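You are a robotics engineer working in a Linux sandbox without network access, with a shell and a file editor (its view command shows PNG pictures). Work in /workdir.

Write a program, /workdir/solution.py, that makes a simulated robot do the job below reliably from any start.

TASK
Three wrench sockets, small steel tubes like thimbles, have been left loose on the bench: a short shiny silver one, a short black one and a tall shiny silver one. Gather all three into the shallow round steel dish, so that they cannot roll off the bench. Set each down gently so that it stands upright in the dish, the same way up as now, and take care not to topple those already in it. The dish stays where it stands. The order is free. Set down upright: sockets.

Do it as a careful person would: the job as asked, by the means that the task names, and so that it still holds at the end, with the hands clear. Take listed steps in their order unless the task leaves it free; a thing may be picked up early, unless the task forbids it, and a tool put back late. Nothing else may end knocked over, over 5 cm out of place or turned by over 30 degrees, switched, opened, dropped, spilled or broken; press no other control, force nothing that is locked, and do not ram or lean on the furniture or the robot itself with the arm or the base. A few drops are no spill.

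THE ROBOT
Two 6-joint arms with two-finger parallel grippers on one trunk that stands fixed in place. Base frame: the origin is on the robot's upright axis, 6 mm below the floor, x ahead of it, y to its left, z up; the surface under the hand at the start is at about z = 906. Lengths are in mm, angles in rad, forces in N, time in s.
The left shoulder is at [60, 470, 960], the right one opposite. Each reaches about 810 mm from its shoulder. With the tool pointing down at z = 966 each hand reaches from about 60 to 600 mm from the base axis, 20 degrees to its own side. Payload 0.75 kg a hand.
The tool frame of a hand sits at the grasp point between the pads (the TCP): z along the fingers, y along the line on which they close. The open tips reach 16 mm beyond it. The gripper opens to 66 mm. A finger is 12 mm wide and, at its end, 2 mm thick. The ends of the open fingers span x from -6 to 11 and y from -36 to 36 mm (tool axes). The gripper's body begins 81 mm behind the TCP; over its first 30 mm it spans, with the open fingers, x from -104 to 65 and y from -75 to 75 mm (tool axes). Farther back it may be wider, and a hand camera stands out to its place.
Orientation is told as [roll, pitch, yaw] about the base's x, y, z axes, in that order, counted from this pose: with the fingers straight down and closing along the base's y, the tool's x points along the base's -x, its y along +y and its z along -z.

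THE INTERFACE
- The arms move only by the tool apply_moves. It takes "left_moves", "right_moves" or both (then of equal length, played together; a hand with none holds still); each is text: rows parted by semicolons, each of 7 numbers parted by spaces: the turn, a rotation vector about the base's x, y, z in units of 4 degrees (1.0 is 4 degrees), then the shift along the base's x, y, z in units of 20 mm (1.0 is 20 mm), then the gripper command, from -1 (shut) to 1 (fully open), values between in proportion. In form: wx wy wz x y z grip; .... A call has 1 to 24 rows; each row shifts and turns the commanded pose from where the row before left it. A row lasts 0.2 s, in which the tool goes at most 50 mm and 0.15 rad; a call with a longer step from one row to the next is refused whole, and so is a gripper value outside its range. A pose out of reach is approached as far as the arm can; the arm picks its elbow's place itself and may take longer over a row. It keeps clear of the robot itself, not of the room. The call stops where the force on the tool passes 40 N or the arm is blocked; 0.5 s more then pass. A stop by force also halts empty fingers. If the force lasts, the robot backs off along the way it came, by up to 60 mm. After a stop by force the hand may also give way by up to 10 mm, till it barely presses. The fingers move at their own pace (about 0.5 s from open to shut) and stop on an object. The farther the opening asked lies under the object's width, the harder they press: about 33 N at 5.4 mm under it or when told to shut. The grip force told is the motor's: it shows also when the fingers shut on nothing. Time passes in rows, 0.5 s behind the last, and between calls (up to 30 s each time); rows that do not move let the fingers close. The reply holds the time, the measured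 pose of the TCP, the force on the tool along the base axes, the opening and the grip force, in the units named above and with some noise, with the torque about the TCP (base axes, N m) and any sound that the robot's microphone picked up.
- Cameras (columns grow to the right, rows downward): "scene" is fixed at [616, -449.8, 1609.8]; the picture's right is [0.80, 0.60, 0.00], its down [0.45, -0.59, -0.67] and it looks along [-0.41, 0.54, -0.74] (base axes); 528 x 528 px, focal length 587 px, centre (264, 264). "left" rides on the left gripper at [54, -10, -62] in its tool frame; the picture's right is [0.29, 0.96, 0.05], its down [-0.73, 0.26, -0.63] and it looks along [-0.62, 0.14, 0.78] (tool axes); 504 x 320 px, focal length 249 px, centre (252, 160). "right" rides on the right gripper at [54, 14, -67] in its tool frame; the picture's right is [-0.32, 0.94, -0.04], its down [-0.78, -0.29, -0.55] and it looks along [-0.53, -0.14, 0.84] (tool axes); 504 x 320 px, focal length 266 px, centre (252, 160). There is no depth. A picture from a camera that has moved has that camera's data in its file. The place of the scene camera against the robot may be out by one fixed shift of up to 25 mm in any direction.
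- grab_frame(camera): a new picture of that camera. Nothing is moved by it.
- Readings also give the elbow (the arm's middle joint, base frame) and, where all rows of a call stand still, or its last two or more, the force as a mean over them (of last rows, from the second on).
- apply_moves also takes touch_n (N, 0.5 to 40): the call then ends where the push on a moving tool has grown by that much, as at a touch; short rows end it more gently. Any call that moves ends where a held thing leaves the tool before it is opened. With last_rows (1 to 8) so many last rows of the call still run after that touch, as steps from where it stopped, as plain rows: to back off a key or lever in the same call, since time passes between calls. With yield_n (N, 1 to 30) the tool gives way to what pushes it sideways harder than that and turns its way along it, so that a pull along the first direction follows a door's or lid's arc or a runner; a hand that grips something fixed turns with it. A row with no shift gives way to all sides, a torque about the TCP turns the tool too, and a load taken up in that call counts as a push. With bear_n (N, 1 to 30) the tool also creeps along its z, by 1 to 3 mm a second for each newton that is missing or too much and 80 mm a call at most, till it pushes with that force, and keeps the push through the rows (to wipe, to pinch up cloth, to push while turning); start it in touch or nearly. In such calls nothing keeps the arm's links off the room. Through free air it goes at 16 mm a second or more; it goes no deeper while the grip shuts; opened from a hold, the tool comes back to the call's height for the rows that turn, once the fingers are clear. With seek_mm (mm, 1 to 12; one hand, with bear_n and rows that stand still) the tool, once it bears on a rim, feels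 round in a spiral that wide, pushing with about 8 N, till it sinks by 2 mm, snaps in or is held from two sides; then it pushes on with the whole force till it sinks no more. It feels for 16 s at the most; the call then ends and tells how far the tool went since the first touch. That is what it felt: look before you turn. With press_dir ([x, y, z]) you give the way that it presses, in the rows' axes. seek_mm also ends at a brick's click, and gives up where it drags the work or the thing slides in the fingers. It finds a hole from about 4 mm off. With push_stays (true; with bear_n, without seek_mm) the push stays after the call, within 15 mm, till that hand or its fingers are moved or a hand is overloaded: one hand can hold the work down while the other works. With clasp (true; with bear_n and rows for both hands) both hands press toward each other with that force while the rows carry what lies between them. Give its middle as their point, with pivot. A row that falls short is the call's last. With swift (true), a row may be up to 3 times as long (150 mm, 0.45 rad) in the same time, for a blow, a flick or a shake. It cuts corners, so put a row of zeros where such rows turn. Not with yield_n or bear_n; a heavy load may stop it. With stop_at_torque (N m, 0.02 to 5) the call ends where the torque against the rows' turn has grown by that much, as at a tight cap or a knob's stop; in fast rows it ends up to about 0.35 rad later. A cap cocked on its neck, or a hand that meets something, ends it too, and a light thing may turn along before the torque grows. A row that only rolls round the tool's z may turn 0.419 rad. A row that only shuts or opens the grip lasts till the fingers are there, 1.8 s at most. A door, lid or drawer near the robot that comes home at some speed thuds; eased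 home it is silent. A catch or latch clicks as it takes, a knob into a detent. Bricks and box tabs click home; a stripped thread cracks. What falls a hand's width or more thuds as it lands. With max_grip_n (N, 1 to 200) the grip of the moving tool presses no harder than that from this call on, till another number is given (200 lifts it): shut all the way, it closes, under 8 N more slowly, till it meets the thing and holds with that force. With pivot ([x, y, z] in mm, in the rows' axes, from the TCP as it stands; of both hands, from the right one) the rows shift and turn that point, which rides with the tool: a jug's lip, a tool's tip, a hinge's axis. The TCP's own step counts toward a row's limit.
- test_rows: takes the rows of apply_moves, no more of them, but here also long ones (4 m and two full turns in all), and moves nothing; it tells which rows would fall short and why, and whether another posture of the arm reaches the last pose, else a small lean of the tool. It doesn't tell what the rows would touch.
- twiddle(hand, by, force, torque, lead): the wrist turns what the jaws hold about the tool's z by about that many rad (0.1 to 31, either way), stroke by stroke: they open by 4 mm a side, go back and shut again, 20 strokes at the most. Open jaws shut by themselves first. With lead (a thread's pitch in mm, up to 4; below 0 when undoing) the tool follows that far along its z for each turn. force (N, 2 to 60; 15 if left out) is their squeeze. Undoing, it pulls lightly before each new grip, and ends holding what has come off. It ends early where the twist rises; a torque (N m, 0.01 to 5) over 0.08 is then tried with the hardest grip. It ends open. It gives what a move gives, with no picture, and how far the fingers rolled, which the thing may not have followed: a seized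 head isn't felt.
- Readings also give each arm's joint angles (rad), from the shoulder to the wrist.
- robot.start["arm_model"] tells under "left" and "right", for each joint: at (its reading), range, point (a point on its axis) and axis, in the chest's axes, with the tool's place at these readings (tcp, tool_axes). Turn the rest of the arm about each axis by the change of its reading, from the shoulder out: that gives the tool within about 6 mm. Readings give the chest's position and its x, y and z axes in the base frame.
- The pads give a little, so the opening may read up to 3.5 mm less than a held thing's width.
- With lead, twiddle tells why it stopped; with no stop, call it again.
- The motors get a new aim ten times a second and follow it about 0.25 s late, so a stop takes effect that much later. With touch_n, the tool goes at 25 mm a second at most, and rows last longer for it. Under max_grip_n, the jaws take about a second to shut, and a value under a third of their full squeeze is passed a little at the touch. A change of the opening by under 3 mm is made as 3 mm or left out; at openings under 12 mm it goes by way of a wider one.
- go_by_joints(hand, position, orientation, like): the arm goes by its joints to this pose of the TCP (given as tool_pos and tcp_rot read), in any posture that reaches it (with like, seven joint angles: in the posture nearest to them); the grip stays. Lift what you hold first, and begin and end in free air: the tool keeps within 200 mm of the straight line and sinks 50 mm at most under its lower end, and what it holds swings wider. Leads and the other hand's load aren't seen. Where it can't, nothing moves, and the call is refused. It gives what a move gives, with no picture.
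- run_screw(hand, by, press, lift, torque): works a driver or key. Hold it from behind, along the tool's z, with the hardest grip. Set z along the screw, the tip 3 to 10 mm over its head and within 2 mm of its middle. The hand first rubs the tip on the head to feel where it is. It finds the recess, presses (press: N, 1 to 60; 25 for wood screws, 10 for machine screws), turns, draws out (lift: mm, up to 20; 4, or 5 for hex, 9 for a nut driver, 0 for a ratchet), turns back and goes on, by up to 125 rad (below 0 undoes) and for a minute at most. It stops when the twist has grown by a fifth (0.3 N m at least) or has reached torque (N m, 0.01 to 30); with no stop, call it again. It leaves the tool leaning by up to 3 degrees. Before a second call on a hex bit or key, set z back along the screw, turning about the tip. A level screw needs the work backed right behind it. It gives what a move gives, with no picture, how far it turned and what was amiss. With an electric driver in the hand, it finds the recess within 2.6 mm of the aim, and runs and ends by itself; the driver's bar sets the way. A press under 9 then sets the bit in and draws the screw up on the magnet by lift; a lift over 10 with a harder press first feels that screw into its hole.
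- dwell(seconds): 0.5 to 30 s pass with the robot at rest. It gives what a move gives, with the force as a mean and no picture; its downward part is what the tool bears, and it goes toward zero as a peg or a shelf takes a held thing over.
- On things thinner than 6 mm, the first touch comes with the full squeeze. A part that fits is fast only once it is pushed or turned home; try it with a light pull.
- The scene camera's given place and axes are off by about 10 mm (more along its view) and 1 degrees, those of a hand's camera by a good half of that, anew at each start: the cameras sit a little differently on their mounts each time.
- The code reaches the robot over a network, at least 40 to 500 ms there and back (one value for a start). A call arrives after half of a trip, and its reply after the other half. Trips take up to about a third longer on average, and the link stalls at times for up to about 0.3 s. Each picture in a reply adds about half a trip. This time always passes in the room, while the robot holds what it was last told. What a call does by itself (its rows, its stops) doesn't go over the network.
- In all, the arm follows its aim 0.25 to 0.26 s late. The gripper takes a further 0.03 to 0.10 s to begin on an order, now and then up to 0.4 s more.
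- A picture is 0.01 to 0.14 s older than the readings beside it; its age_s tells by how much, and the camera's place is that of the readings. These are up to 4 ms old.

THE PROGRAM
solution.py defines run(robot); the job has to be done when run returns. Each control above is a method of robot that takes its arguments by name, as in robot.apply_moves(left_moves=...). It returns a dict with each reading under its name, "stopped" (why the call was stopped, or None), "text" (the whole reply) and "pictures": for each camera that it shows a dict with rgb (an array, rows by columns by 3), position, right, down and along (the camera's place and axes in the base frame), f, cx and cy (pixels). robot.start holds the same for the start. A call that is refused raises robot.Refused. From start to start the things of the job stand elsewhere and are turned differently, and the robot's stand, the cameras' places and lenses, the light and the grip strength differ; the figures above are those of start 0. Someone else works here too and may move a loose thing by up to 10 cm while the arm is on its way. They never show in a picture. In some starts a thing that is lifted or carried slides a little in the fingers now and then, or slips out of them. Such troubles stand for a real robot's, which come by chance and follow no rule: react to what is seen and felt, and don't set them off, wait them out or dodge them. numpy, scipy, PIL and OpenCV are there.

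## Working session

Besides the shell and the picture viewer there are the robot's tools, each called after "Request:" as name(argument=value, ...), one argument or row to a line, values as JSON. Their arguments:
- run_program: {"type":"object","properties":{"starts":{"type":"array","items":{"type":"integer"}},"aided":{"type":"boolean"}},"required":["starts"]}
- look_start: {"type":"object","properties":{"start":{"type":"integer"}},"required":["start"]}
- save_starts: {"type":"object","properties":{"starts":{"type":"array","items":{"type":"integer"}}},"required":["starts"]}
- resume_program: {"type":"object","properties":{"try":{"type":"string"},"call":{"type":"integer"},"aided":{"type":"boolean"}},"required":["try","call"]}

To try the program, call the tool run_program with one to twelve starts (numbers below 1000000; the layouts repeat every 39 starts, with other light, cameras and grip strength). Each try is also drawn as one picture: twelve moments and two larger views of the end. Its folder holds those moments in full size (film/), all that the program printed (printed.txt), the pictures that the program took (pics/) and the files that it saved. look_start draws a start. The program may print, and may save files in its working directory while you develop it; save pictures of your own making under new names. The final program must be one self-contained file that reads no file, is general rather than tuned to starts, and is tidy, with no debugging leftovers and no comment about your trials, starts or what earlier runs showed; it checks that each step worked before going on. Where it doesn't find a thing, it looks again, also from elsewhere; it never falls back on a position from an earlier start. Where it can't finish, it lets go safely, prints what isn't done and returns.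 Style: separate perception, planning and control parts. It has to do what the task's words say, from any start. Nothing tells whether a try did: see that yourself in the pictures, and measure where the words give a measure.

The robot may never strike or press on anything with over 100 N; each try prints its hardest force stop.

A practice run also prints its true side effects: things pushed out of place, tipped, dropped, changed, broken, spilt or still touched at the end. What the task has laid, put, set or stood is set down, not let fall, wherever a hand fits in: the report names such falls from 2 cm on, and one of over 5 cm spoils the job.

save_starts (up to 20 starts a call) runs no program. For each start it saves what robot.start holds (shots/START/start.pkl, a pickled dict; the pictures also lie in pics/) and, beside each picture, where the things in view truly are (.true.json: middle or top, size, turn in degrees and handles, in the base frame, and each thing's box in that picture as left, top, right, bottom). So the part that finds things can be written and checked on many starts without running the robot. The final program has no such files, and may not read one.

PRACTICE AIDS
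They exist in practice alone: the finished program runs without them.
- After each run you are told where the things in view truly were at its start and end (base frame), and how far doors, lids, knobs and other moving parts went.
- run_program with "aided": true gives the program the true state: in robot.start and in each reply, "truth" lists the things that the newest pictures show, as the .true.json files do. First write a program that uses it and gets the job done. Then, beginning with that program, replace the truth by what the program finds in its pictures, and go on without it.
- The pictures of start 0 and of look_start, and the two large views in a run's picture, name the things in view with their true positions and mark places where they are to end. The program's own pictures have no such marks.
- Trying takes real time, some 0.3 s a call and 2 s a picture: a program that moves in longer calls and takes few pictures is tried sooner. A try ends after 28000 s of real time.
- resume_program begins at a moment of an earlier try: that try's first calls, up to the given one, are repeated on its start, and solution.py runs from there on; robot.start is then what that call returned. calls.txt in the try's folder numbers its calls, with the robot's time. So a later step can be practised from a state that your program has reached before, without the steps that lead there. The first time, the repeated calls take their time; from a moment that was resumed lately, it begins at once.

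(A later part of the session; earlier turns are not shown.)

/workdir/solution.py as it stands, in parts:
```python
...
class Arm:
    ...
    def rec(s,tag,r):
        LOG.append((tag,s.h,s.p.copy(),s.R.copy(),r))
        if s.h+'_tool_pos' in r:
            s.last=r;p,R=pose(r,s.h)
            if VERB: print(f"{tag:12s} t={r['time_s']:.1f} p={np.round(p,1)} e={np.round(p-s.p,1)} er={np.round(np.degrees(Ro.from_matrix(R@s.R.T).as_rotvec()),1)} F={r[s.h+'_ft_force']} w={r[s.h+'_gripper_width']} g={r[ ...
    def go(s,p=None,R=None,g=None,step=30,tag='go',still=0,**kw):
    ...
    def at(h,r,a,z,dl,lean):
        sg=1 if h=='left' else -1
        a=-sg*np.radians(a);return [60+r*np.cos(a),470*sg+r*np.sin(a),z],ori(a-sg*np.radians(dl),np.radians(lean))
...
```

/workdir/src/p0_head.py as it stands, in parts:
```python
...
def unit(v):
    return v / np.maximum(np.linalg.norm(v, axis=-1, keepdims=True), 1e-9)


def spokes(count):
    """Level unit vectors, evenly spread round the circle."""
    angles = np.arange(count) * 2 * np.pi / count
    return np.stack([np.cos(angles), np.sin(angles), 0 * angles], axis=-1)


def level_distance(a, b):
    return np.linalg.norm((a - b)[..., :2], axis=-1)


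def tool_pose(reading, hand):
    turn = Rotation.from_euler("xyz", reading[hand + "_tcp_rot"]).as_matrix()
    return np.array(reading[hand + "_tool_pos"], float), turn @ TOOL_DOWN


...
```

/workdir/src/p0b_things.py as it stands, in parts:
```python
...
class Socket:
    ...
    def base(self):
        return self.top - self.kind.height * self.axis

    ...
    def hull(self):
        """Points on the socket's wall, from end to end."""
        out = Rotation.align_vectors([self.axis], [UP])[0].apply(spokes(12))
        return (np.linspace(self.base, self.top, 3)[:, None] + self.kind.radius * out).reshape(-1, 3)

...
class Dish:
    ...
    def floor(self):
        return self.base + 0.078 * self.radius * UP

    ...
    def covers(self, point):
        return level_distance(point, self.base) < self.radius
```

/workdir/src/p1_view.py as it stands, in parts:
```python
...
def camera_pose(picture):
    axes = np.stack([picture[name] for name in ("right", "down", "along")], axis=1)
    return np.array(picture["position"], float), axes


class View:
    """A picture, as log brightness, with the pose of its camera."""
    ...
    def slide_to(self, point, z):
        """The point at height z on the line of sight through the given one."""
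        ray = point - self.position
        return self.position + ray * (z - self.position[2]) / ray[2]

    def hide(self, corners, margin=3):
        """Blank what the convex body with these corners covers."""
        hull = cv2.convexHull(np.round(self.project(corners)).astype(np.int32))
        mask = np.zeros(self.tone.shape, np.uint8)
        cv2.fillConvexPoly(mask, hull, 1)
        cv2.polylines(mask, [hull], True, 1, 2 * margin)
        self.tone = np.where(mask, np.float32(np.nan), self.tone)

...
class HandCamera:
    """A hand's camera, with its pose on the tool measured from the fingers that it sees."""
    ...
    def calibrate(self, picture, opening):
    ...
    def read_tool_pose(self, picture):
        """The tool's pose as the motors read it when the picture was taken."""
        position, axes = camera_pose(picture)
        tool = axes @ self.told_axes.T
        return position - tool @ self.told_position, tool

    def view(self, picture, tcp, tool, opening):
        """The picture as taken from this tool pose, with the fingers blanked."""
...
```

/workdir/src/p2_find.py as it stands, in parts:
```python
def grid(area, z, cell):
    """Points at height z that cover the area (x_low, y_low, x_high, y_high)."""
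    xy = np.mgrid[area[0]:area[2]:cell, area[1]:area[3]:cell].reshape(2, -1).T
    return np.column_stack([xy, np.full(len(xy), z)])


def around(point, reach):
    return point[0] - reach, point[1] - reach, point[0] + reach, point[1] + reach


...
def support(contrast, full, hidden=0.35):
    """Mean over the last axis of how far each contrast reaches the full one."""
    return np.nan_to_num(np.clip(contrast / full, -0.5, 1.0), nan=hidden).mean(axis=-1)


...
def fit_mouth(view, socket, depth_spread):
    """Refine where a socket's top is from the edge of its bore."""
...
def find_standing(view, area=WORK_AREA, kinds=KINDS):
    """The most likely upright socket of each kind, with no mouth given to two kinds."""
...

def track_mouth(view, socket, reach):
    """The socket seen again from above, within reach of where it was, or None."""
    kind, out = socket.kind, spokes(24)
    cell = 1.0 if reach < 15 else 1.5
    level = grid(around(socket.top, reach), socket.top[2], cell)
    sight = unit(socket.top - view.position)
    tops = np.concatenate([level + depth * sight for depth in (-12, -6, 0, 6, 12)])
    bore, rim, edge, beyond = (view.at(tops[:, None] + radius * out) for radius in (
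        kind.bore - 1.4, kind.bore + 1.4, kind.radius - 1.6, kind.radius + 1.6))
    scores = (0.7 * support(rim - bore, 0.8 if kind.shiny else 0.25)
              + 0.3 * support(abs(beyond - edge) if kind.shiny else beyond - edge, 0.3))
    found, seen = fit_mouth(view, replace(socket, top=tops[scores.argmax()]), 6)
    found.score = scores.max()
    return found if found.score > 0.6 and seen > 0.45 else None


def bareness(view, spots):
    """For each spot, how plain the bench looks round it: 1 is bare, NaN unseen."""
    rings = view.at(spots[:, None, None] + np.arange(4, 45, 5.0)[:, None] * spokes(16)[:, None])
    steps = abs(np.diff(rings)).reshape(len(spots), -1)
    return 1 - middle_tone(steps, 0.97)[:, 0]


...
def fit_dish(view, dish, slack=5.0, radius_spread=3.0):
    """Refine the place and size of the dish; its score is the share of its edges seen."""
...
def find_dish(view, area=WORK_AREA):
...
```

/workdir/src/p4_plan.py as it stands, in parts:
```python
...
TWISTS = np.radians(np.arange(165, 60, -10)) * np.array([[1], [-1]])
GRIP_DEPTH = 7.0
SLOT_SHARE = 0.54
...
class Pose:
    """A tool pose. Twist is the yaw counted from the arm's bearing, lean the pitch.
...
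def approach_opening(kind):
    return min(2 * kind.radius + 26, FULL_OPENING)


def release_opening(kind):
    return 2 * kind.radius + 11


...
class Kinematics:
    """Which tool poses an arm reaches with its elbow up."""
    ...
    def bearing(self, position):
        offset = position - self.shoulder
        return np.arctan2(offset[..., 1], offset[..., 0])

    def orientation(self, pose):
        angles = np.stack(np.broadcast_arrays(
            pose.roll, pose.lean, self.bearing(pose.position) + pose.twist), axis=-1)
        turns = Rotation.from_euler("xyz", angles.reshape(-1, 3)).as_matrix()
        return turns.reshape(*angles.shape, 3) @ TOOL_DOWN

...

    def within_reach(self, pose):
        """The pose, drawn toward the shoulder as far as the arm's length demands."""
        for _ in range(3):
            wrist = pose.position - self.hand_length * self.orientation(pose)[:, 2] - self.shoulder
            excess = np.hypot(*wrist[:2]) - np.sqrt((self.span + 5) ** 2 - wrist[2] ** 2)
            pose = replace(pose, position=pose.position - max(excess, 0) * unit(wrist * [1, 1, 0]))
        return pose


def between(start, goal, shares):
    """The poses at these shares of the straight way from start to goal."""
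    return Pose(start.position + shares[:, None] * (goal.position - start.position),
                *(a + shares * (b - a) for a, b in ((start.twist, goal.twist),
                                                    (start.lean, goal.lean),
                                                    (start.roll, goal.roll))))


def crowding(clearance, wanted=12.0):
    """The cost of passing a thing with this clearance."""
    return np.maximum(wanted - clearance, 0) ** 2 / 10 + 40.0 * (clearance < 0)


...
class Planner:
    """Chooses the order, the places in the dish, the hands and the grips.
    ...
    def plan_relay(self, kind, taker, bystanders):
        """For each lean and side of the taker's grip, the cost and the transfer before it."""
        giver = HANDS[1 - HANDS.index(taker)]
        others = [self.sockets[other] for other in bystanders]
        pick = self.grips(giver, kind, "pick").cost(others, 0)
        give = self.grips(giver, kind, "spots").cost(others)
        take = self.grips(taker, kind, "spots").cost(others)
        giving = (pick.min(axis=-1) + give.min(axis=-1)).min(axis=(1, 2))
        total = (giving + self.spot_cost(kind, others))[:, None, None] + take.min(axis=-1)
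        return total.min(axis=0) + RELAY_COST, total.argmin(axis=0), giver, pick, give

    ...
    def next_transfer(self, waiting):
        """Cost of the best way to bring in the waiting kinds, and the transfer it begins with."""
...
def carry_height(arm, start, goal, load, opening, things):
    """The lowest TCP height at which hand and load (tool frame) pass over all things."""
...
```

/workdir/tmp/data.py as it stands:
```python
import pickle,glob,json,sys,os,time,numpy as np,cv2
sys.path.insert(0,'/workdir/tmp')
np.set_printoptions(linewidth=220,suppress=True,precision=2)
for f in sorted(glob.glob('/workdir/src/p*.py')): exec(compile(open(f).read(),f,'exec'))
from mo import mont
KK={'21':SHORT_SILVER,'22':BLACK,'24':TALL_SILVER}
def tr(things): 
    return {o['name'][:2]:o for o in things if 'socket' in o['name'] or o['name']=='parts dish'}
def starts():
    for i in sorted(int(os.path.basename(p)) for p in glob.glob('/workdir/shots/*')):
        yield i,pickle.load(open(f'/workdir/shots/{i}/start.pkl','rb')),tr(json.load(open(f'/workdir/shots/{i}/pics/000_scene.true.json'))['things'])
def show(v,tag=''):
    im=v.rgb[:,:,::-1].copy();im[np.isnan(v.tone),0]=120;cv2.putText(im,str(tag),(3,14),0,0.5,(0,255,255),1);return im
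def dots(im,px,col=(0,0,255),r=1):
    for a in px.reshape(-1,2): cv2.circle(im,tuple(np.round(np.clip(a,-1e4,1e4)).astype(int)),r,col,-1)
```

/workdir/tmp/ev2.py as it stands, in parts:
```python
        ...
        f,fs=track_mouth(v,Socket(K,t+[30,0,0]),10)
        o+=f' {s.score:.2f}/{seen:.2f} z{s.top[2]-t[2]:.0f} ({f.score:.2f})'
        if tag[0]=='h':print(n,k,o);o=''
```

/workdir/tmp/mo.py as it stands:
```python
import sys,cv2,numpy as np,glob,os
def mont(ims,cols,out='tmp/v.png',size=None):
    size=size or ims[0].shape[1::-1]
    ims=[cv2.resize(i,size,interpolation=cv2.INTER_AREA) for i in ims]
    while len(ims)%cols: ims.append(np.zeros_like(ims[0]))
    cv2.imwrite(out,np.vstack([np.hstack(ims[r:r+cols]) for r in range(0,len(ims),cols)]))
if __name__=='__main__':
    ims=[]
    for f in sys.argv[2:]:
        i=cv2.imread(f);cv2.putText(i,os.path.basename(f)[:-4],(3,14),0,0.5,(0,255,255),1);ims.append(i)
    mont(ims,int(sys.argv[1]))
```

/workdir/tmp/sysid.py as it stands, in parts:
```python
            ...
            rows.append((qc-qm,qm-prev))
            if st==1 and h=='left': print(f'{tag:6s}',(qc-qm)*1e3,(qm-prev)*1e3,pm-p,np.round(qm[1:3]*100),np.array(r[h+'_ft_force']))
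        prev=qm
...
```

```bash
cd /workdir && python3 - <<'E'
s=open('src/p2_find.py').read()
a=s.index('def track_mouth');b=s.index('def bareness')
s=s[:a]+'''def track_mouth(view, socket, reach):
    """The best match, with its score, for a socket seen from above within reach of its place."""
    kind, out = socket.kind, spokes(24)
    level = grid(around(socket.top, reach), socket.top[2], 1.0 if reach < 15 else 1.5)
    sight = unit(socket.top - view.position)
    tops = np.concatenate([level + depth * sight for depth in (0, 4, -4, 8, -8, 13, -13)])
    bore, rim, edge, beyond = (view.at(tops[:, None] + radius * out) for radius in (
        kind.bore - 1.4, kind.bore + 1.4, kind.radius - 1.4, kind.radius + 1.4))
    if kind.shiny:
        scores = 0.7 * support(rim - bore, 0.8) + 0.3 * support(abs(beyond - edge), 0.3)
    else:
        scores = 0.5 * support(rim - bore, 0.25) + 0.5 * support(beyond - edge, 0.4)
    best = scores.argmax()
    return fit_mouth(view, replace(socket, top=tops[best], score=scores[best]), 6)[0]


'''+s[b:]
open('src/p2_find.py','w').write(s)
s=open('tmp/ev2.py').read()
s=s.replace("s,seen=","s=").replace("f,fs=","f=").replace("/{seen:.2f}","")
open('tmp/ev2.py','w').write(s)
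E
cd tmp && python3 ev2.py | grep " 22 "
```

```text
2 22  0.95 z-1 (0.12) 0.96 z-1 (0.17) 0.97 z-0 (0.19) 0.98 z-0 (0.22) 0.99 z-1 (0.26) 0.78 z-0 (0.35)
4 22  1.00 z6 (0.20) 1.00 z6 (0.20) 1.00 z6 (0.29) 1.00 z5 (0.33) 1.00 z5 (0.34) 0.79 z5 (0.35)
5 22  0.99 z2 (0.16) 0.99 z1 (0.22) 0.35 z0 (0.35) 0.67 z-11 (0.32) 0.50 z6 (0.31) 0.50 z6 (0.30)
7 22  1.00 z-1 (0.17) 1.00 z-2 (0.18) 0.98 z-2 (0.21) 0.95 z-3 (0.25) 0.92 z-3 (0.26) 0.79 z-2 (0.33)
13 22  0.94 z-1 (0.06) 0.98 z-3 (0.10) 0.92 z-1 (0.18) 0.91 z-2 (0.28) 0.96 z-2 (0.31) 0.79 z-1 (0.31)
14 22  1.00 z-2 (0.10) 1.00 z-2 (0.16) 1.00 z-1 (0.19) 0.99 z-1 (0.21) 0.95 z-1 (0.27) 0.76 z-0 (0.31)
```

```bash
cd /workdir && cat > src/p3_bench.py <<'E'


class Bench:
    """What is known of the things on the bench. A socket that is lost or held is absent."""

    def __init__(self):
        self.dish = None
        self.sockets = {}

    def ground(self, point):
        return self.dish.floor[2] if self.dish and self.dish.covers(point) else 0.0

    def gathered(self):
        return [socket for socket in self.sockets.values()
                if socket.upright and self.dish and self.dish.covers(socket.base)]

    def waiting(self):
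        done = [socket.kind for socket in self.gathered()]
        return [kind for kind in KINDS if kind not in done]

    def shift(self, sockets, offset):
        for socket in sockets:
            self.sockets[socket.kind] = replace(socket, top=socket.top + offset)

    def set_dish(self, dish):
        """Take a better measure of the dish; what stands in it goes along."""
        self.shift(self.gathered(), dish.base - self.dish.base)
        self.dish = dish

    def settle(self, view, socket):
        """The upright socket, put on the ground along the line of sight."""
        top = view.slide_to(socket.top, self.ground(socket.top) + socket.kind.height)
        return replace(socket, top=top)

    def note(self, view, kinds, sharp_within=0.0):
        """Take in the sockets that a view shows; tells whether any stood somewhere else."""
        changed = False
        for kind, seen in find_standing(view).items():
            if kind not in kinds:
                continue
            seen, known = self.settle(view, seen), self.sockets.get(kind)
            away = level_distance(seen.top, known.top) if known else 100.0
            moved = 28 < away < 140
            if moved or (away < 140 and level_distance(seen.top, view.position) < sharp_within):
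                self.sockets[kind] = seen
            changed |= moved
        return changed
E
cat > src/p5_arm.py <<'E'


# ----------------------------------------------------------------------------- control

TRAVEL_HEIGHT = 130.0
LOOKING_LEAN = np.radians(28)
LOOKING_TWIST = np.radians(150)
PAD_MIDDLE = np.array([2.6, 0.0, 1.4])


class Setback(Exception):
    """A step did not work out, so the job has to be looked at afresh."""


class Arm:
    """Moves one arm by what its motors read, corrected by what its camera has shown."""

    def __init__(self, robot, hand):
        self.robot, self.hand = robot, hand
        self.kinematics = Kinematics(robot.start, hand)
        self.read_pose = tool_pose(robot.start, hand)
        self.width = robot.start[hand + "_gripper_width"]
        self.camera = HandCamera(robot.start["pictures"][hand], *self.read_pose)
        self.camera.calibrate(robot.start["pictures"][hand], self.width)
        self.opening = FULL_OPENING
        self.bench_height = ROUGH_BENCH_HEIGHT
        self.tilt = np.zeros(3)
        self.load = None

    def heading(self, tcp):
        return Rotation.from_rotvec(self.kinematics.bearing(tcp)[..., None] * UP)

    def tilt_turn(self, tcp):
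        """How the hand is truly turned against its reading; the tilt swings with the arm."""
        return Rotation.from_rotvec(self.heading(tcp).apply(self.tilt))

    @property
    def tcp(self):
        return self.read_pose[0] - self.bench_height * UP

    @property
    def tool(self):
        return self.tilt_turn(self.tcp).as_matrix() @ self.read_pose[1]

    @property
    def pose(self):
        roll, lean, yaw = Rotation.from_matrix(self.tool @ TOOL_DOWN).as_euler("xyz")
        twist = (yaw - self.kinematics.bearing(self.tcp) + np.pi) % (2 * np.pi) - np.pi
        return Pose(self.tcp, twist, lean, roll)

    @property
    def held(self):
        """Where the load, which is kept in the tool frame, now is."""
        return replace(self.load, top=self.tcp + self.tool @ self.load.top,
                       axis=self.tool @ self.load.axis)

    def hold(self, socket):
        self.load = replace(socket, top=(socket.top - self.tcp) @ self.tool,
                            axis=socket.axis @ self.tool)

    def look(self):
        picture = self.robot.grab_frame(camera=self.hand)["pictures"][self.hand]
        self.read_pose = self.camera.read_tool_pose(picture)
        if self.width > 55 and self.camera.quality < 0.98:
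            self.camera.calibrate(picture, self.width)
        return self.camera.view(picture, self.tcp, self.tool, self.width)

    def learn_tilt(self, sightings, point):
        """Add a sighting of a still point, and fit the tilt that keeps it from seeming to drift.

        Gives the point as it lies with the new tilt.
        """
        offset = self.tilt_turn(self.tcp).inv().apply(point - self.tcp)
        sightings.append([*(self.tcp + offset)[:2], offset[2]])
        spread = np.array(sightings) - np.mean(sightings, axis=0)
        heading, inertia = self.heading(self.tcp), 200.0
        slope = np.cross(heading.apply(self.tilt), UP)[:2]
        slope = (inertia * slope - spread[:, 2] @ spread[:, :2]) / (inertia + spread[:, 2] @ spread[:, 2])
        self.tilt = np.clip(heading.inv().apply(np.cross(UP, [*slope, 0])), -0.14, 0.14)
        return self.tcp + self.tilt_turn(self.tcp).apply(offset)

    def play(self, turns, shifts):
        grip = 2 * self.opening / FULL_OPENING - 1
        rows = [" ".join(f"{value:.4f}" for value in (*np.degrees(turn) / 4, *shift / 20, grip))
                for turn, shift in zip(turns, shifts)]
        for first in range(0, len(rows), 24):
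            reply = self.robot.apply_moves(**{self.hand + "_moves": ";".join(rows[first:first + 24])})
            self.read_pose = tool_pose(reply, self.hand)
            self.width = reply[self.hand + "_gripper_width"]
            if reply["stopped"]:
                raise Setback(f"the {self.hand} arm was stopped: {reply['stopped']}")
            if self.load and not self.grips(self.load.kind):
                raise Setback(f"the {self.load.kind.name} has left the fingers")

    def grips(self, kind):
        return self.opening == 0 and -7 < self.width - 2 * kind.radius < 4

    def set_opening(self, opening):
        self.opening = opening
        self.play(np.zeros((2, 3)), np.zeros((2, 3)))

    def shift(self, offset):
        count = int(np.linalg.norm(offset) / 10) + 1
        self.play(np.zeros((count, 3)), np.tile(offset / count, (count, 1)))

    def move(self, goal):
        """Go straight to the goal, or as near as the arm reaches, easing in and out."""
        start = self.pose
        turn = abs(goal.twist - start.twist) + abs(goal.lean - start.lean)
        turn += abs(self.kinematics.bearing(goal.position) - self.kinematics.bearing(self.tcp))
        stride = 16 if self.load else 26
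        count = int(max(np.linalg.norm(goal.position - self.tcp) / stride, turn / 0.09)) + 2
        way = between(start, goal, (1 - np.cos(np.linspace(0, np.pi, count + 1))) / 2)
        way = self.kinematics.within_reach(way)
        way.position[0] = start.position
        tools = (self.tilt_turn(way.position).inv()
                 * Rotation.from_matrix(self.kinematics.orientation(way)))
        self.play((tools[1:] * tools[:-1].inv()).as_rotvec(), np.diff(way.position, axis=0))

    def rise(self, height):
        """Go straight up till the TCP is at least this high."""
        goal = replace(self.pose, position=np.array([*self.tcp[:2], height + 2]))
        for _ in range(6):
            if self.tcp[2] >= height - 2:
                return
            self.move(goal)
        raise Setback(f"the {self.hand} arm does not rise")

    def park(self, twist=None):
        """Stand aside, high in front of the shoulder."""
        place = (self.kinematics.shoulder * [1, 0.95, 0]) + [235, 0, 210]
        if level_distance(self.tcp, place) > 40 or twist is not None:
            self.rise(TRAVEL_HEIGHT)
            self.move(Pose(place, self.pose.twist if twist is None else twist, np.radians(10)))

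    def hover(self, point, twist, lean, height=TRAVEL_HEIGHT):
        """Travel to above the point, clear of all that stands on the bench."""
        if abs(twist - self.pose.twist) > 2.2:
            self.park()
            self.park(twist)
        self.rise(TRAVEL_HEIGHT - 15)
        self.move(Pose(np.array([*point[:2], height]), twist, lean))

    def lower(self, point, target, tolerance=1.5):
        """Bring a point of the tool frame down onto the target, keeping over it all the way."""
        for _ in range(14):
            error = target - self.tcp - self.tool @ point
            aside = np.hypot(*error[:2])
            if aside < tolerance and error[2] > -2:
                return
            error[2] = 0 if aside > 5 else np.clip(0.9 * error[2], -18, 0)
            self.shift(error)
        if aside > 4 or error[2] < -4:
            raise Setback(f"the {self.hand} arm does not get to its aim")

    def touch_down(self, ground):
        """Let the load sink in small steps till what is under it keeps the arm from following."""
        heights = [self.held.base[2] - ground]
        while heights[-1] > -18:
            self.shift(-2.5 * UP)
            heights.append(self.held.base[2] - ground)
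            if len(heights) > 3 and heights[-4] - heights[-1] < 2.0 and heights[-1] < 10:
                return
            if len(heights) > 7 and heights[-8] - heights[-1] < 4.0:
                break
        raise Setback("the socket found no footing where it was expected")
E
cat > src/p6_job.py <<'E'


class Job:
    """Looks, plans and moves one socket at a time till all stand in the dish."""

    def __init__(self, robot):
        self.robot = robot
        self.arms = {hand: Arm(robot, hand) for hand in HANDS}
        self.bench = Bench()
        self.scene_shift = -ROUGH_BENCH_HEIGHT * UP

    def use(self, hand):
        """This hand's arm, with the other one out of its way."""
        self.arms[other_hand(hand)].park()
        return self.arms[hand]

    def nearest_arm(self, point):
        return self.use(min(HANDS, key=lambda hand: level_distance(
            point, self.arms[hand].kinematics.shoulder)))

    def park_all(self):
        for arm in self.arms.values():
            arm.park()

    def scene_view(self):
        picture = self.robot.grab_frame(camera="scene")["pictures"]["scene"]
        position, axes = camera_pose(picture)
        view = View(picture, position + self.scene_shift, axes)
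        for arm in self.arms.values():
            if arm.load:
                view.hide(arm.held.hull(), margin=12)
        return view

    def view_from_above(self, arm, point, height):
        arm.hover(point, np.copysign(LOOKING_TWIST, arm.pose.twist), LOOKING_LEAN, height)
        return arm.look()

    def search_views(self):
        """Views of the whole bench: the scene camera's, then the hands' from place to place."""
        self.park_all()
        yield self.scene_view()
        for x, y in ((400, 260), (480, 100), (340, 80), (400, -220), (480, -80), (340, -60)):
            point = np.array([x, y, 0.0])
            yield self.view_from_above(self.nearest_arm(point), point, 210)

    def locate_dish(self):
        """Find the dish, measure it from close by, and set the scene camera right by it."""
        dish = next(filter(None, map(find_dish, self.search_views())), None)
        if dish is None:
            raise Setback("the dish is nowhere to be seen")
        rough, sightings = dish, []
        arm = self.nearest_arm(dish.base)
        for height in (160, 100):
            view = self.view_from_above(arm, dish.base, height)
            dish = find_dish(view, around(dish.base, 80))
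            if dish is None:
                raise Setback("the dish is not where it seemed to be")
            dish.base = arm.learn_tilt(sightings, dish.base) * [1, 1, 0]
        self.scene_shift += dish.base - rough.base
        self.bench.dish = dish

    def locate_sockets(self):
        self.bench.note(self.scene_view(), KINDS)
        views = self.search_views()
        while len(self.bench.sockets) < len(KINDS) and (view := next(views, None)):
            self.bench.note(view, KINDS, sharp_within=120)

    def plan(self, waiting):
        kinematics = {hand: arm.kinematics for hand, arm in self.arms.items()}
        transfer = Planner(kinematics, self.bench.dish, self.bench.sockets,
                           shared_spots(kinematics)).next_transfer(waiting)[1]
        if transfer is None:
            raise Setback("no hand can bring what is left to the dish")
        return transfer

    def sight(self, arm, kind, sightings):
        """Look down at a socket and take its place anew, and the hand's errors with it."""
        view = arm.look()
        expected = self.bench.sockets.pop(kind)
        seen = track_mouth(view, expected, 10 if sightings else 26)
        if seen.score < 0.75:
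            self.bench.note(view, KINDS)
            raise Setback(f"the {kind.name} is not where it was")
        top = arm.learn_tilt(sightings, seen.top)
        arm.bench_height += top[2] - expected.top[2]
        self.bench.sockets[kind] = replace(seen, top=np.array([*top[:2], expected.top[2]]))
        if self.bench.note(view, set(KINDS) - {kind}):
            raise Setback("a socket has been moved")
        return self.bench.sockets[kind]

    def pick(self, arm, transfer):
        kind, sightings = transfer.kind, []
        socket = self.bench.sockets[kind]
        in_dish = self.bench.dish.covers(socket.base)
        arm.rise(TRAVEL_HEIGHT - 15)
        arm.opening = release_opening(kind) if in_dish else approach_opening(kind)
        arm.hover(socket.top, transfer.pick_twist, transfer.lean, max(TRAVEL_HEIGHT, socket.top[2] + 85))
        socket = self.sight(arm, kind, sightings)
        for gap in (55, 30):
            arm.move(Pose(socket.top + gap * UP, transfer.pick_twist, transfer.lean))
            socket = self.sight(arm, kind, sightings)
        arm.lower(PAD_MIDDLE, socket.top + 18 * UP, 3)
        socket = self.sight(arm, kind, sightings)
        arm.lower(PAD_MIDDLE, socket.top - GRIP_DEPTH * UP)
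        socket = self.sight(arm, kind, sightings)
        arm.lower(PAD_MIDDLE, socket.top - GRIP_DEPTH * UP, 2.5)
        arm.set_opening(0)
        del self.bench.sockets[kind]
        if not arm.grips(kind):
            raise Setback(f"the fingers missed the {kind.name}")
        arm.hold(socket)
        self.check_load(arm)

    def check_load(self, arm):
        """See how the socket sits in the fingers; gives the view with the socket blanked."""
        view = arm.look()
        seen = track_mouth(view, arm.held, 8)
        if seen.score > 0.55:
            arm.hold(seen)
        view.hide(arm.held.hull())
        return view

    def carry(self, arm, transfer):
        bench = self.bench
        arm.rise(arm.tcp[2] + 30)
        self.check_load(arm)
        bench.note(self.scene_view(), set(KINDS) - {transfer.kind})
        goal = Pose(transfer.target, transfer.place_twist, transfer.lean)
        goal.position = transfer.target - arm.kinematics.orientation(goal) @ arm.load.base
        goal.position[2] = carry_height(arm.kinematics, arm.pose, goal, arm.load.hull(), arm.width,
                                        [bench.dish, *bench.sockets.values()])
        arm.rise(goal.position[2])
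        arm.move(goal)

    def set_down(self, arm, transfer):
        bench, kind = self.bench, transfer.kind
        from_dish = (transfer.target - bench.dish.base) * [1, 1, 0]
        target = transfer.target
        for gap in (36, 12):
            view = self.check_load(arm)
            if transfer.into_dish:
                for socket in bench.gathered():
                    view.hide(socket.hull())
                dish = fit_dish(view, bench.dish, 14 if gap > 20 else 5)
                if dish.score < 0.5:
                    raise Setback("the dish is not where it was")
                bench.set_dish(dish)
                target = dish.floor + from_dish
            arm.lower(arm.load.base, target + gap * UP)
        arm.touch_down(target[2])
        arm.shift(3 * UP)
        stood = Socket(kind, arm.held.top)
        arm.load = None
        arm.set_opening(release_opening(kind))
        arm.rise(stood.top[2] + 25)
        arm.rise(TRAVEL_HEIGHT - 15)
        view = arm.look()
        seen = track_mouth(view, stood, 12)
        if seen.score < 0.7:
            raise Setback(f"the {kind.name} does not stand where it was set down")
        bench.sockets[kind] = bench.settle(view, seen)
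        bench.note(view, set(KINDS) - {kind}, sharp_within=100)

    def recover(self):
        for arm in self.arms.values():
            if arm.load and arm.grips(arm.load.kind):
                arm.lower(arm.load.base, arm.held.base * [1, 1, 0] + 14 * UP, 4)
                arm.touch_down(self.bench.ground(arm.held.base))
            arm.load = None
            if arm.opening == 0:
                arm.set_opening(48)
            arm.rise(TRAVEL_HEIGHT)

    def step(self):
        """Do the next piece of the job; tells whether all is done."""
        if self.bench.dish is None:
            self.locate_dish()
        if not self.bench.waiting():
            self.park_all()
        self.locate_sockets()
        waiting = [kind for kind in self.bench.waiting() if kind in self.bench.sockets]
        if not waiting:
            return True
        transfer = self.plan(waiting)
        arm = self.use(transfer.hand)
        self.pick(arm, transfer)
        self.carry(arm, transfer)
        self.set_down(arm, transfer)
        return False

    def work(self):
        for _ in range(12):
            try:
                if self.step():
                    break
            except Setback as setback:
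                print(f"Looking again: {setback}.")
                self.recover()
        self.park_all()
        for kind in self.bench.waiting():
            print(f"Not done: the {kind.name} does not stand in the dish.")


def run(robot):
    Job(robot).work()
E
python3 - <<'E'
s=open('/workdir/src/p4_plan.py').read()
a=s.index('    def within_reach');b=s.index('def between')
s=s[:a]+'''    def within_reach(self, pose):
        """The poses, drawn toward the shoulder as far as the arm's length demands."""
        for _ in range(3):
            wrist = pose.position - self.hand_length * self.orientation(pose)[..., 2] - self.shoulder
            room = np.sqrt((self.span + 5) ** 2 - wrist[..., 2:] ** 2)
            excess = np.maximum(np.linalg.norm(wrist[..., :2], axis=-1, keepdims=True) - room, 0)
            pose = replace(pose, position=pose.position - excess * unit(wrist * [1, 1, 0]))
        return pose


def other_hand(hand):
    return HANDS[1 - HANDS.index(hand)]


def shared_spots(arms):
    """Places on the bench that lie near enough to both shoulders."""
    spots = grid((340, -160, 541, 161), 0.0, 20.0)
    return spots[np.all([level_distance(spots, arm.shoulder) < 690 for arm in arms.values()], 0)]


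'''+s[b:]
s=s.replace("giver = HANDS[1 - HANDS.index(taker)]","giver = other_hand(taker)").replace("GRIP_DEPTH = 7.0","GRIP_DEPTH = 9.0")
open('/workdir/src/p4_plan.py','w').write(s)
E
cat > src/z_dev.py <<'E'


import pickle as _pickle, sys as _sys
_job_run = run


class _Recorder:
    def __init__(self, robot):
        self._robot, self.Refused = robot, robot.Refused
        self.log = [("start", "", {}, robot.start)]
        self.start = {k: v for k, v in robot.start.items() if k != "truth"}

    def __getattr__(self, name):
        def call(**kw):
            f, names = _sys._getframe(1), []
            while f and f.f_code.co_name != "work":
                names.append(f.f_code.co_name)
                f = f.f_back
            try:
                reply = getattr(self._robot, name)(**kw)
            except self.Refused as e:
                self.log.append((name, ">".join(names[::-1]), kw, {"refused": str(e)}))
                raise
            self.log.append((name, ">".join(names[::-1]), kw, reply))
            return {k: v for k, v in reply.items() if k != "truth"}
        return call


def run(robot):
    recorder = _Recorder(robot)
    try:
        _job_run(recorder)
    finally:
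        _pickle.dump(recorder.log, open("log.pkl", "wb"))
E
cat > build.sh <<'E'
#!/bin/sh
cd /workdir
if [ "$1" = dev ]; then cat $(LC_ALL=C ls src/p*.py) src/z_dev.py > solution.py; else cat $(LC_ALL=C ls src/p*.py) > solution.py; fi
python3 -c "import ast;exec(compile(open('solution.py').read(),'s','exec'))" && wc -l solution.py
E
chmod +x build.sh; ./build.sh dev; df -h /workdir | tail -1
```

```text
1181 solution.py
/dev/vda        252G  1.7G   80G   3% /
```

Request:
run_program(
  starts=[0,2],
  aided=true,
)

```text
start 0: the program ran to its end; ended at 207 s after 163 calls; force stops 0; side effects: none; picture: runs/006_start0/film.png
truly, at the start (base frame, mm): 21 mm socket middle [414.0, 198.0, 923.0], turned 100.0 degrees; parts dish middle [501.0, -56.0, 923.0], turned 171.0 degrees; 22 mm impact socket middle [416.0, -191.0, 924.0], turned -158.0 degrees; 24 mm deep socket middle [311.0, 95.0, 938.0], turned 83.0 degrees
truly, at the end (base frame, mm): 21 mm socket middle [487.0, -27.0, 928.0], turned 99.0 degrees; parts dish middle [501.0, -56.0, 923.0], turned 171.0 degrees; 22 mm impact socket middle [539.0, -55.0, 928.0], turned -160.0 degrees; 24 mm deep socket middle [498.0, -90.0, 943.0], turned 56.0 degrees
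truly, parts that move: vent button slides from 0 (shut) to 4 (open) mm: -0 at the start, -0 to -0 on the way, -0 at the end; bulb test button slides from 0 (shut) to 4 (open) mm: -0 at the start, -0 to -0 on the way, -0 at the end
Looking again: the right arm was stopped: stopped in row 4 (right hand): the held thing left the tool; the commanded pose is now the measured one.

start 2: the program ran to its end; ended at 212 s after 157 calls; force stops 0; side effects: none; picture: runs/006_start2/film.png
truly, at the start (base frame, mm): 21 mm socket middle [428.0, 317.0, 914.0], turned 125.0 degrees; parts dish middle [442.0, 177.0, 913.0], turned -96.0 degrees; 22 mm impact socket middle [418.0, -81.0, 914.0], turned -153.0 degrees; 24 mm deep socket middle [316.0, 99.0, 929.0], turned 12.0 degrees; rubber mallet middle [578.0, -539.0, 924.0], turned -126.0 degrees
truly, at the end (base frame, mm): 21 mm socket middle [412.0, 187.0, 918.0], turned 109.0 degrees; parts dish middle [442.0, 177.0, 913.0], turned -96.0 degrees; 22 mm impact socket middle [450.0, 143.0, 918.0], turned -150.0 degrees; 24 mm deep socket middle [468.0, 198.0, 933.0], turned 35.0 degrees; rubber mallet middle [578.0, -539.0, 924.0], turned -126.0 degrees
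truly, parts that move: vent button slides from 0 (shut) to 4 (open) mm: -0 at the start, -0 to -0 on the way, -0 at the end; bulb test button slides from 0 (shut) to 4 (open) mm: -0 at the start, -0 to -0 on the way, -0 at the end; cap tester pump turns from 0 (shut) to 32 (open) degrees: -0 at the start, -0 to -0 on the way, -0 at the end
Looking again: the black socket is not where it was.
```

```bash
cd /workdir && cat > tmp/lg.py <<'E'
from data import *
def load(d): return pickle.load(open(glob.glob(f'/workdir/runs/*{d}/log.pkl')[0],'rb'))
def dump(d,a=0,b=999,pat=''):
    L=load(d);T={}
    for n,(name,st,kw,r) in enumerate(L):
        if r.get('truth'): 
            T2=tr(r['truth']);ch={k:o for k,o in T2.items() if k not in T or np.abs(np.subtract(o['centre'],T[k]['centre'])).max()>0.9 or abs(o.get('tilt',0)-T[k].get('tilt',0))>0.9};T.update(T2)
        else: ch={}
        if not(a<=n<=b) or pat not in st:continue
        st=st.replace('step>','').replace('>play','')
        if name=='apply_moves':
            h=[k for k in kw if 'moves' in k][0][:-6];rows=np.array([x.split() for x in kw[h+'_moves'].split(';')],float)
            if 'refused' in r: print(n,st,r);continue
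            print(n,st,h[0],f"t{r['time_s']:.0f} n{len(rows)} d",np.round(rows[:,3:6].sum(0)*20,1),'p',np.round(np.subtract(r[h+'_tool_pos'],[0,0,903]),1),'F',np.round(r[h+'_ft_force']).astype(int),'w',r[h+'_gripper_width'],r['stopped'] or '',[l for l in r['text'].split('\n') if 'sound' in l.lower() or 'heard' in l.lower()] or '')
        else: print(n,st,kw.get('camera'),' '.join(f"{k}:{np.subtract(o['centre'],[0,0,903])} t{o.get('tilt')}" for k,o in ch.items()))
if __name__=='__main__': dump(sys.argv[1],*[int(x) for x in sys.argv[2:4]],*sys.argv[4:])
E
cd tmp; python3 lg.py 006_start0 0 125
```

```text
0  None 21:[414. 198.  20.] t0 pa:[501. -56.  20.] t0 22:[ 416. -191.   21.] t0 24:[311.  95.  35.] t0
1 locate_dish>search_views>park_all>park>move l t4 n14 d [ 28.8 331.   -8.8] p [298.3 447.4 212.4] F [10 -1  4] w 65.9  
2 locate_dish>search_views>park_all>park>move r t7 n15 d [  23.5 -344.4   -7.9] p [ 297.4 -448.1  213.1] F [11  0  6] w 65.9  
3 locate_dish>search_views>scene_view scene 
4 locate_dish>view_from_above>hover>move r t13 n24 d [171.7 367.8 -48. ] p [465.4 -82.1 161.9] F [-16 -14  -7] w 65.9  
5 locate_dish>view_from_above>hover>move r t15 n6 d [18.1 38.8 -5.1] p [484.5 -42.9 156.8] F [-20 -19 -11] w 65.9  
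6 locate_dish>view_from_above>look right 
7 locate_dish>view_from_above>hover>move r t17 n4 d [ -0.4 -12.1 -56.6] p [483.6 -52.4  79.5] F [22 19  2] w 65.9  
8 locate_dish>view_from_above>look right 
9 locate_sockets>scene_view scene 
10 pick>rise>move r t23 n3 d [ 0.   0.  37.2] p [484.6 -53.  119.2] F [-4 -4 -7] w 65.9  
11 pick>hover>park>rise>move r t24 n2 d [ 0.   0.  12.8] p [484.4 -53.6 144.1] F [-14 -12  -9] w 59.1  
12 pick>hover>park>move r t28 n18 d [-189.2 -392.8   65.9] p [ 298.6 -446.9  219. ] F [11  0  6] w 59.1  
13 pick>hover>park>move r t34 n24 d [-1.2  0.2 -3.1] p [ 292.4 -446.9  218.6] F [-9  0 -9] w 59.1  
14 pick>hover>park>move r t39 n24 d [-1.9  0.3 -5. ] p [ 293.6 -445.9  211.4] F [10  3  8] w 59.1  
15 pick>hover>park>move r t42 n12 d [-0.3  0.  -0.9] p [ 293.5 -446.2  210.6] F [11  0  8] w 59.1  
16 pick>hover>move r t46 n13 d [121.3 248.1 -80.6] p [ 409.4 -200.   129.6] F [-6 -5  0] w 59.1  
17 pick>sight>look right 
18 pick>move r t48 n3 d [ 11.    6.5 -37.8] p [ 420.2 -190.8   96.2] F [0 0 7] w 59.1  
19 pick>sight>look right 
20 pick>move r t49 n3 d [ -3.2  -3.6 -30. ] p [ 419.6 -196.7   66.7] F [1 1 6] w 59.1  
21 pick>sight>look right 
22 pick>lower>shift r t51 n2 d [ -3.6  -0.8 -10.3] p [ 415.8 -197.7   55.8] F [1 0 7] w 59.1  
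23 pick>sight>look right 
24 pick>lower>shift r t52 n2 d [  0.4  -0.8 -18. ] p [ 415.3 -197.4   39.1] F [1 2 6] w 59.1  
25 pick>lower>shift r t53 n2 d [  0.9  -1.2 -10. ] p [ 415.1 -197.6   29.6] F [0 2 7] w 59.1  
26 pick>sight>look right 
27 pick>set_opening r t55 n2 d [0. 0. 0.] p [ 416.  -197.5   29. ] F [1 3 9] w 33.1  
28 pick>check_load>look right 
29 carry>rise>move r t57 n4 d [ 0.  0. 32.] p [ 414.3 -199.7   38.1] F [  1   1 -10] w 33.1  
30 carry>rise>move r t58 n3 d [ 1.6  2.  22.8] p [ 416.3 -198.7   60.2] F [ 5  4 -7] w 32.7  
31 carry>check_load>look right 
32 carry>scene_view scene 
33 carry>rise>move r t61 n3 d [ 0.   0.  23.5] p [ 418.7 -197.6   84.1] F [  3   1 -10] w 32.7  
34 carry>move r t64 n13 d [113.3 136.9  -2.6] p [532.2 -62.7  94.9] F [-20 -21  -9] w 32.1  
35 set_down>check_load>look right 22:[533. -55.  87.] t3
36 set_down>lower>shift r t65 n1 d [ 5.8 -0.6  0. ] p [536.3 -60.1  94.4] F [-22 -20 -10] w 32.1  
37 set_down>lower>shift r t66 n2 d [  1.8  -3.2 -18. ] p [538.  -62.5  67.2] F [12 12  4] w 32.1  
38 set_down>check_load>look right 22:[538. -55.  59.] t2
39 set_down>lower>shift r t68 n2 d [  0.3   0.5 -18. ] p [538.3 -61.9  49.2] F [12 11  4] w 32.1  
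40 set_down>lower>shift r t69 n1 d [ 0.1 -0.6 -3.7] p [538.4 -62.4  45.8] F [12 12  2] w 32.1  
41 set_down>touch_down>shift r t70 n1 d [ 0.   0.  -2.5] p [538.2 -62.6  41.2] F [14 14  3] w 32.1  
42 set_down>touch_down>shift r t70 n1 d [ 0.   0.  -2.5] p [538.6 -63.1  37.9] F [14 14  3] w 32.1  
43 set_down>touch_down>shift r t71 n1 d [ 0.   0.  -2.5] p [538.9 -63.   37.2] F [9 9 2] w 32.1  
44 set_down>touch_down>shift r t72 n1 d [ 0.   0.  -2.5] p [538.6 -63.3  34.2] F [12 13  3] w 32.1  
45 set_down>touch_down>shift r t73 n1 d [ 0.   0.  -2.5] p [539.2 -63.1  32.9] F [16 15  6] w 32.1  
46 set_down>touch_down>shift r t74 n1 d [ 0.   0.  -2.5] p [539.5 -63.1  32.7] F [18 16  7] w 32.1  
47 set_down>touch_down>shift r t75 n1 d [ 0.   0.  -2.5] p [539.5 -63.2  32.6] F [17 16  7] w 32.1  
48 set_down>shift r t76 n1 d [0. 0. 3.] p [539.6 -63.2  32.6] F [ 0  0 -1] w 32.1  
49 set_down>set_opening r t77 n2 d [0. 0. 0.] p [538.3 -63.5  31.7] F [-7 -5 -4] w 44.1  
50 set_down>rise>move r t78 n3 d [ 0.   0.  35.8] p [539.1 -64.   70.3] F [-14 -12  -6] w 44.1  
51 set_down>rise>move r t80 n3 d [ 0.   0.  48.4] p [540.9 -63.3 126.4] F [-16 -15  -6] w 44.1  
52 set_down>look right 
53 locate_sockets>scene_view scene 
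54 use>park>rise>move r t83 n2 d [-2.3 -2.4  7.7] p [539.1 -64.9 128.2] F [-6 -7 -4] w 44.1  
55 use>park>rise>move r t84 n2 d [-0.8 -1.2  5.5] p [539.  -64.9 114.1] F [20 18  4] w 44.1  
56 use>park>rise>move r t86 n2 d [-0.7 -1.2 19.6] p [537.8 -66.9 150. ] F [5 4 2] w 44.1  
57 use>park>move r t90 n19 d [-242.6 -379.5   61.7] p [ 298.6 -446.9  224.4] F [11  2  6] w 44.1  
58 pick>hover>move l t96 n24 d [  95.2 -208.9  -72.5] p [389.2 239.9 145.1] F [2 0 6] w 58.0  
59 pick>hover>move l t98 n7 d [ 13.1 -28.7  -9.9] p [401.4 211.8 134.8] F [-3  4  4] w 58.0  
60 pick>sight>look left 
61 pick>move l t100 n3 d [ 12.1 -18.  -33.7] p [415.5 194.9 101.4] F [1 1 7] w 58.0  
62 pick>sight>look left 
63 pick>move l t101 n3 d [ -0.7   2.5 -26.4] p [413.3 194.6  75.7] F [1 0 7] w 58.0  
64 pick>sight>look left 
65 pick>lower>shift l t102 n1 d [1.1 8.1 0. ] p [413.9 201.4  71. ] F [ 4 -2  5] w 58.0  
66 pick>lower>shift l t103 n1 d [ 0.3  0.8 -6.7] p [414.  203.8  66.8] F [ 3 -2  7] w 58.0  
67 pick>lower>shift l t104 n1 d [ 0.2 -1.5 -2.9] p [414.9 203.4  65.4] F [0 0 7] w 58.0  
68 pick>sight>look left 
69 pick>lower>shift l t106 n2 d [  0.7  -0.3 -18. ] p [416.4 202.8  48. ] F [1 0 7] w 58.0  
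70 pick>lower>shift l t107 n2 d [ -0.9   0.1 -10.2] p [415.4 202.9  38.2] F [2 1 8] w 58.0  
71 pick>sight>look left 
72 pick>lower>shift l t108 n1 d [ 0.2  0.5 -2.4] p [414.7 202.8  35.7] F [2 0 8] w 58.0  
73 pick>set_opening l t109 n2 d [0. 0. 0.] p [414.9 202.1  34.9] F [0 0 6] w 31.2  
74 pick>check_load>look left 
75 carry>rise>move l t111 n4 d [ 0.  0. 32.] p [411.7 205.1  43.7] F [  2  -1 -11] w 31.2  
76 carry>rise>move l t112 n3 d [ 3.  -2.8 23.1] p [414.8 200.8  66.2] F [  3  -1 -10] w 31.2  
77 carry>check_load>look left 
78 carry>scene_view scene 
79 carry>rise>move l t115 n3 d [ 0.   0.  19.6] p [415.7 200.1  86.3] F [  2  -2 -12] w 31.2  
80 carry>move l t119 n17 d [  74.3 -230.9   -2.3] p [493.8 -29.3  96. ] F [-22  23  -8] w 31.2  
81 set_down>check_load>look left 
82 set_down>lower>shift l t120 n1 d [-5.8  6.7  0. ] p [489.3 -24.5  67. ] F [ 25 -25   1] w 31.2  
83 set_down>check_load>look left 
84 set_down>lower>shift l t122 n2 d [ -0.4   1.6 -14.7] p [487.5 -23.6  53.5] F [ 25 -24   1] w 31.2  
85 set_down>lower>shift l t122 n1 d [ 1.  -0.1 -2.4] p [487.  -23.3  51.8] F [ 13 -13  -2] w 31.2  
86 set_down>lower>shift l t123 n1 d [ 1.5 -0.4 -0.8] p [487.2 -23.   51.7] F [-1 -1 -7] w 31.2  
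87 set_down>touch_down>shift l t124 n1 d [ 0.   0.  -2.5] p [487.8 -23.5  52.2] F [ 10 -10  -3] w 31.2  
88 set_down>touch_down>shift l t125 n1 d [ 0.   0.  -2.5] p [488.5 -23.9  50.7] F [ 21 -21   2] w 31.2  
89 set_down>touch_down>shift l t126 n1 d [ 0.   0.  -2.5] p [488.1 -23.5  47.1] F [ 22 -22   0] w 31.2  
90 set_down>touch_down>shift l t127 n1 d [ 0.   0.  -2.5] p [488.2 -23.3  45.1] F [ 21 -21   1] w 31.2  
91 set_down>touch_down>shift l t128 n1 d [ 0.   0.  -2.5] p [488.1 -23.4  42.9] F [ 22 -22   0] w 31.2  
92 set_down>touch_down>shift l t129 n1 d [ 0.   0.  -2.5] p [488.  -23.5  41.1] F [ 20 -22   0] w 31.2  
93 set_down>touch_down>shift l t130 n1 d [ 0.   0.  -2.5] p [488.4 -23.9  40.7] F [ 22 -22   2] w 31.2  
94 set_down>touch_down>shift l t131 n1 d [ 0.   0.  -2.5] p [488.3 -23.7  40.7] F [ 21 -21   4] w 31.2  
95 set_down>touch_down>shift l t132 n1 d [ 0.   0.  -2.5] p [488.3 -23.6  40.7] F [ 21 -20   4] w 31.2  
96 set_down>shift l t133 n1 d [0. 0. 3.] p [488.3 -23.6  40.7] F [  7 -10  -2] w 31.2  
97 set_down>set_opening l t134 n2 d [0. 0. 0.] p [487.1 -22.9  40. ] F [ 0 -1 -5] w 43.1  
98 set_down>rise>move l t135 n3 d [ 0.   0.  38.1] p [488.  -24.   79.6] F [-8  6 -8] w 43.1  
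99 set_down>rise>move l t136 n3 d [ 0.   0.  47.7] p [488.5 -24.4 146.6] F [-22  22  -9] w 43.1  
100 set_down>look left 
101 locate_sockets>scene_view scene 
102 use>park>move l t143 n21 d [-193.2  471.2   73.3] p [300.2 447.1 223. ] F [10 -1  3] w 43.1  
103 pick>hover>move r t148 n23 d [  1.4 548.8 -73.7] p [297.4 100.5 148.2] F [ -9 -26 -10] w 62.1  
104 pick>sight>look right 
105 pick>move r t150 n3 d [ 17.7 -14.2 -21.6] p [313.4  90.1 102.4] F [12 31  6] w 62.1  
106 pick>sight>look right 
107 pick>move r t151 n2 d [ 2.7 -1.6 -0.8] p [314.4  88.6 102.3] F [13 31  6] w 62.1  
108 pick>sight>look right 
109 pick>lower>shift r t153 n2 d [ -0.6  -1.8 -11.6] p [314.2  86.2  90.9] F [13 30  5] w 62.1  
110 pick>sight>look right 
111 pick>lower>shift r t154 n2 d [ -0.1   0.  -18. ] p [313.8  85.3  73.6] F [10 26  3] w 62.1  
112 pick>lower>shift r t155 n2 d [  0.5   0.9 -10.3] p [314.   86.1  65.4] F [10 25  4] w 62.1  
113 pick>lower>shift r t156 n1 d [ 0.3  0.1 -2.9] p [313.6  86.   61.5] F [10 26  3] w 62.1  
114 pick>sight>look right 
115 pick>set_opening r t158 n2 d [0. 0. 0.] p [313.9  85.   60.8] F [ 0  1 -1] w 35.1  
116 pick>check_load>look right 
117 carry>rise>move r t161 n4 d [ 0.  0. 32.] p [315.3  85.   96.2] F [2 9 3] w 0.0 stopped in row 4 (right hand): the held thing left the tool; the commanded pose is now the measured one 
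118 recover>set_opening r t162 n2 d [0. 0. 0.] p [315.8  84.9  96. ] F [ 4 10  4] w 47.7  
119 recover>rise>move r t163 n3 d [ 0.   0.  42.9] p [316.8  84.3 145.5] F [-11 -26 -10] w 47.7  
120 locate_sockets>scene_view scene 
121 pick>hover>move r t165 n2 d [-7.4 12.3 10.4] p [313.4  93.3 153.1] F [ -5 -13  -3] w 62.5  
122 pick>sight>look right 
123 pick>move r t167 n3 d [ 11.8  -9.1 -28.6] p [321.6  87.1 100.5] F [13 32  7] w 62.5  
124 pick>sight>look right 
125 pick>move r t168 n2 d [ 2.5 -3.1  1.2] p [324.3  84.5 102.1] F [12 30  6] w 62.5  
```

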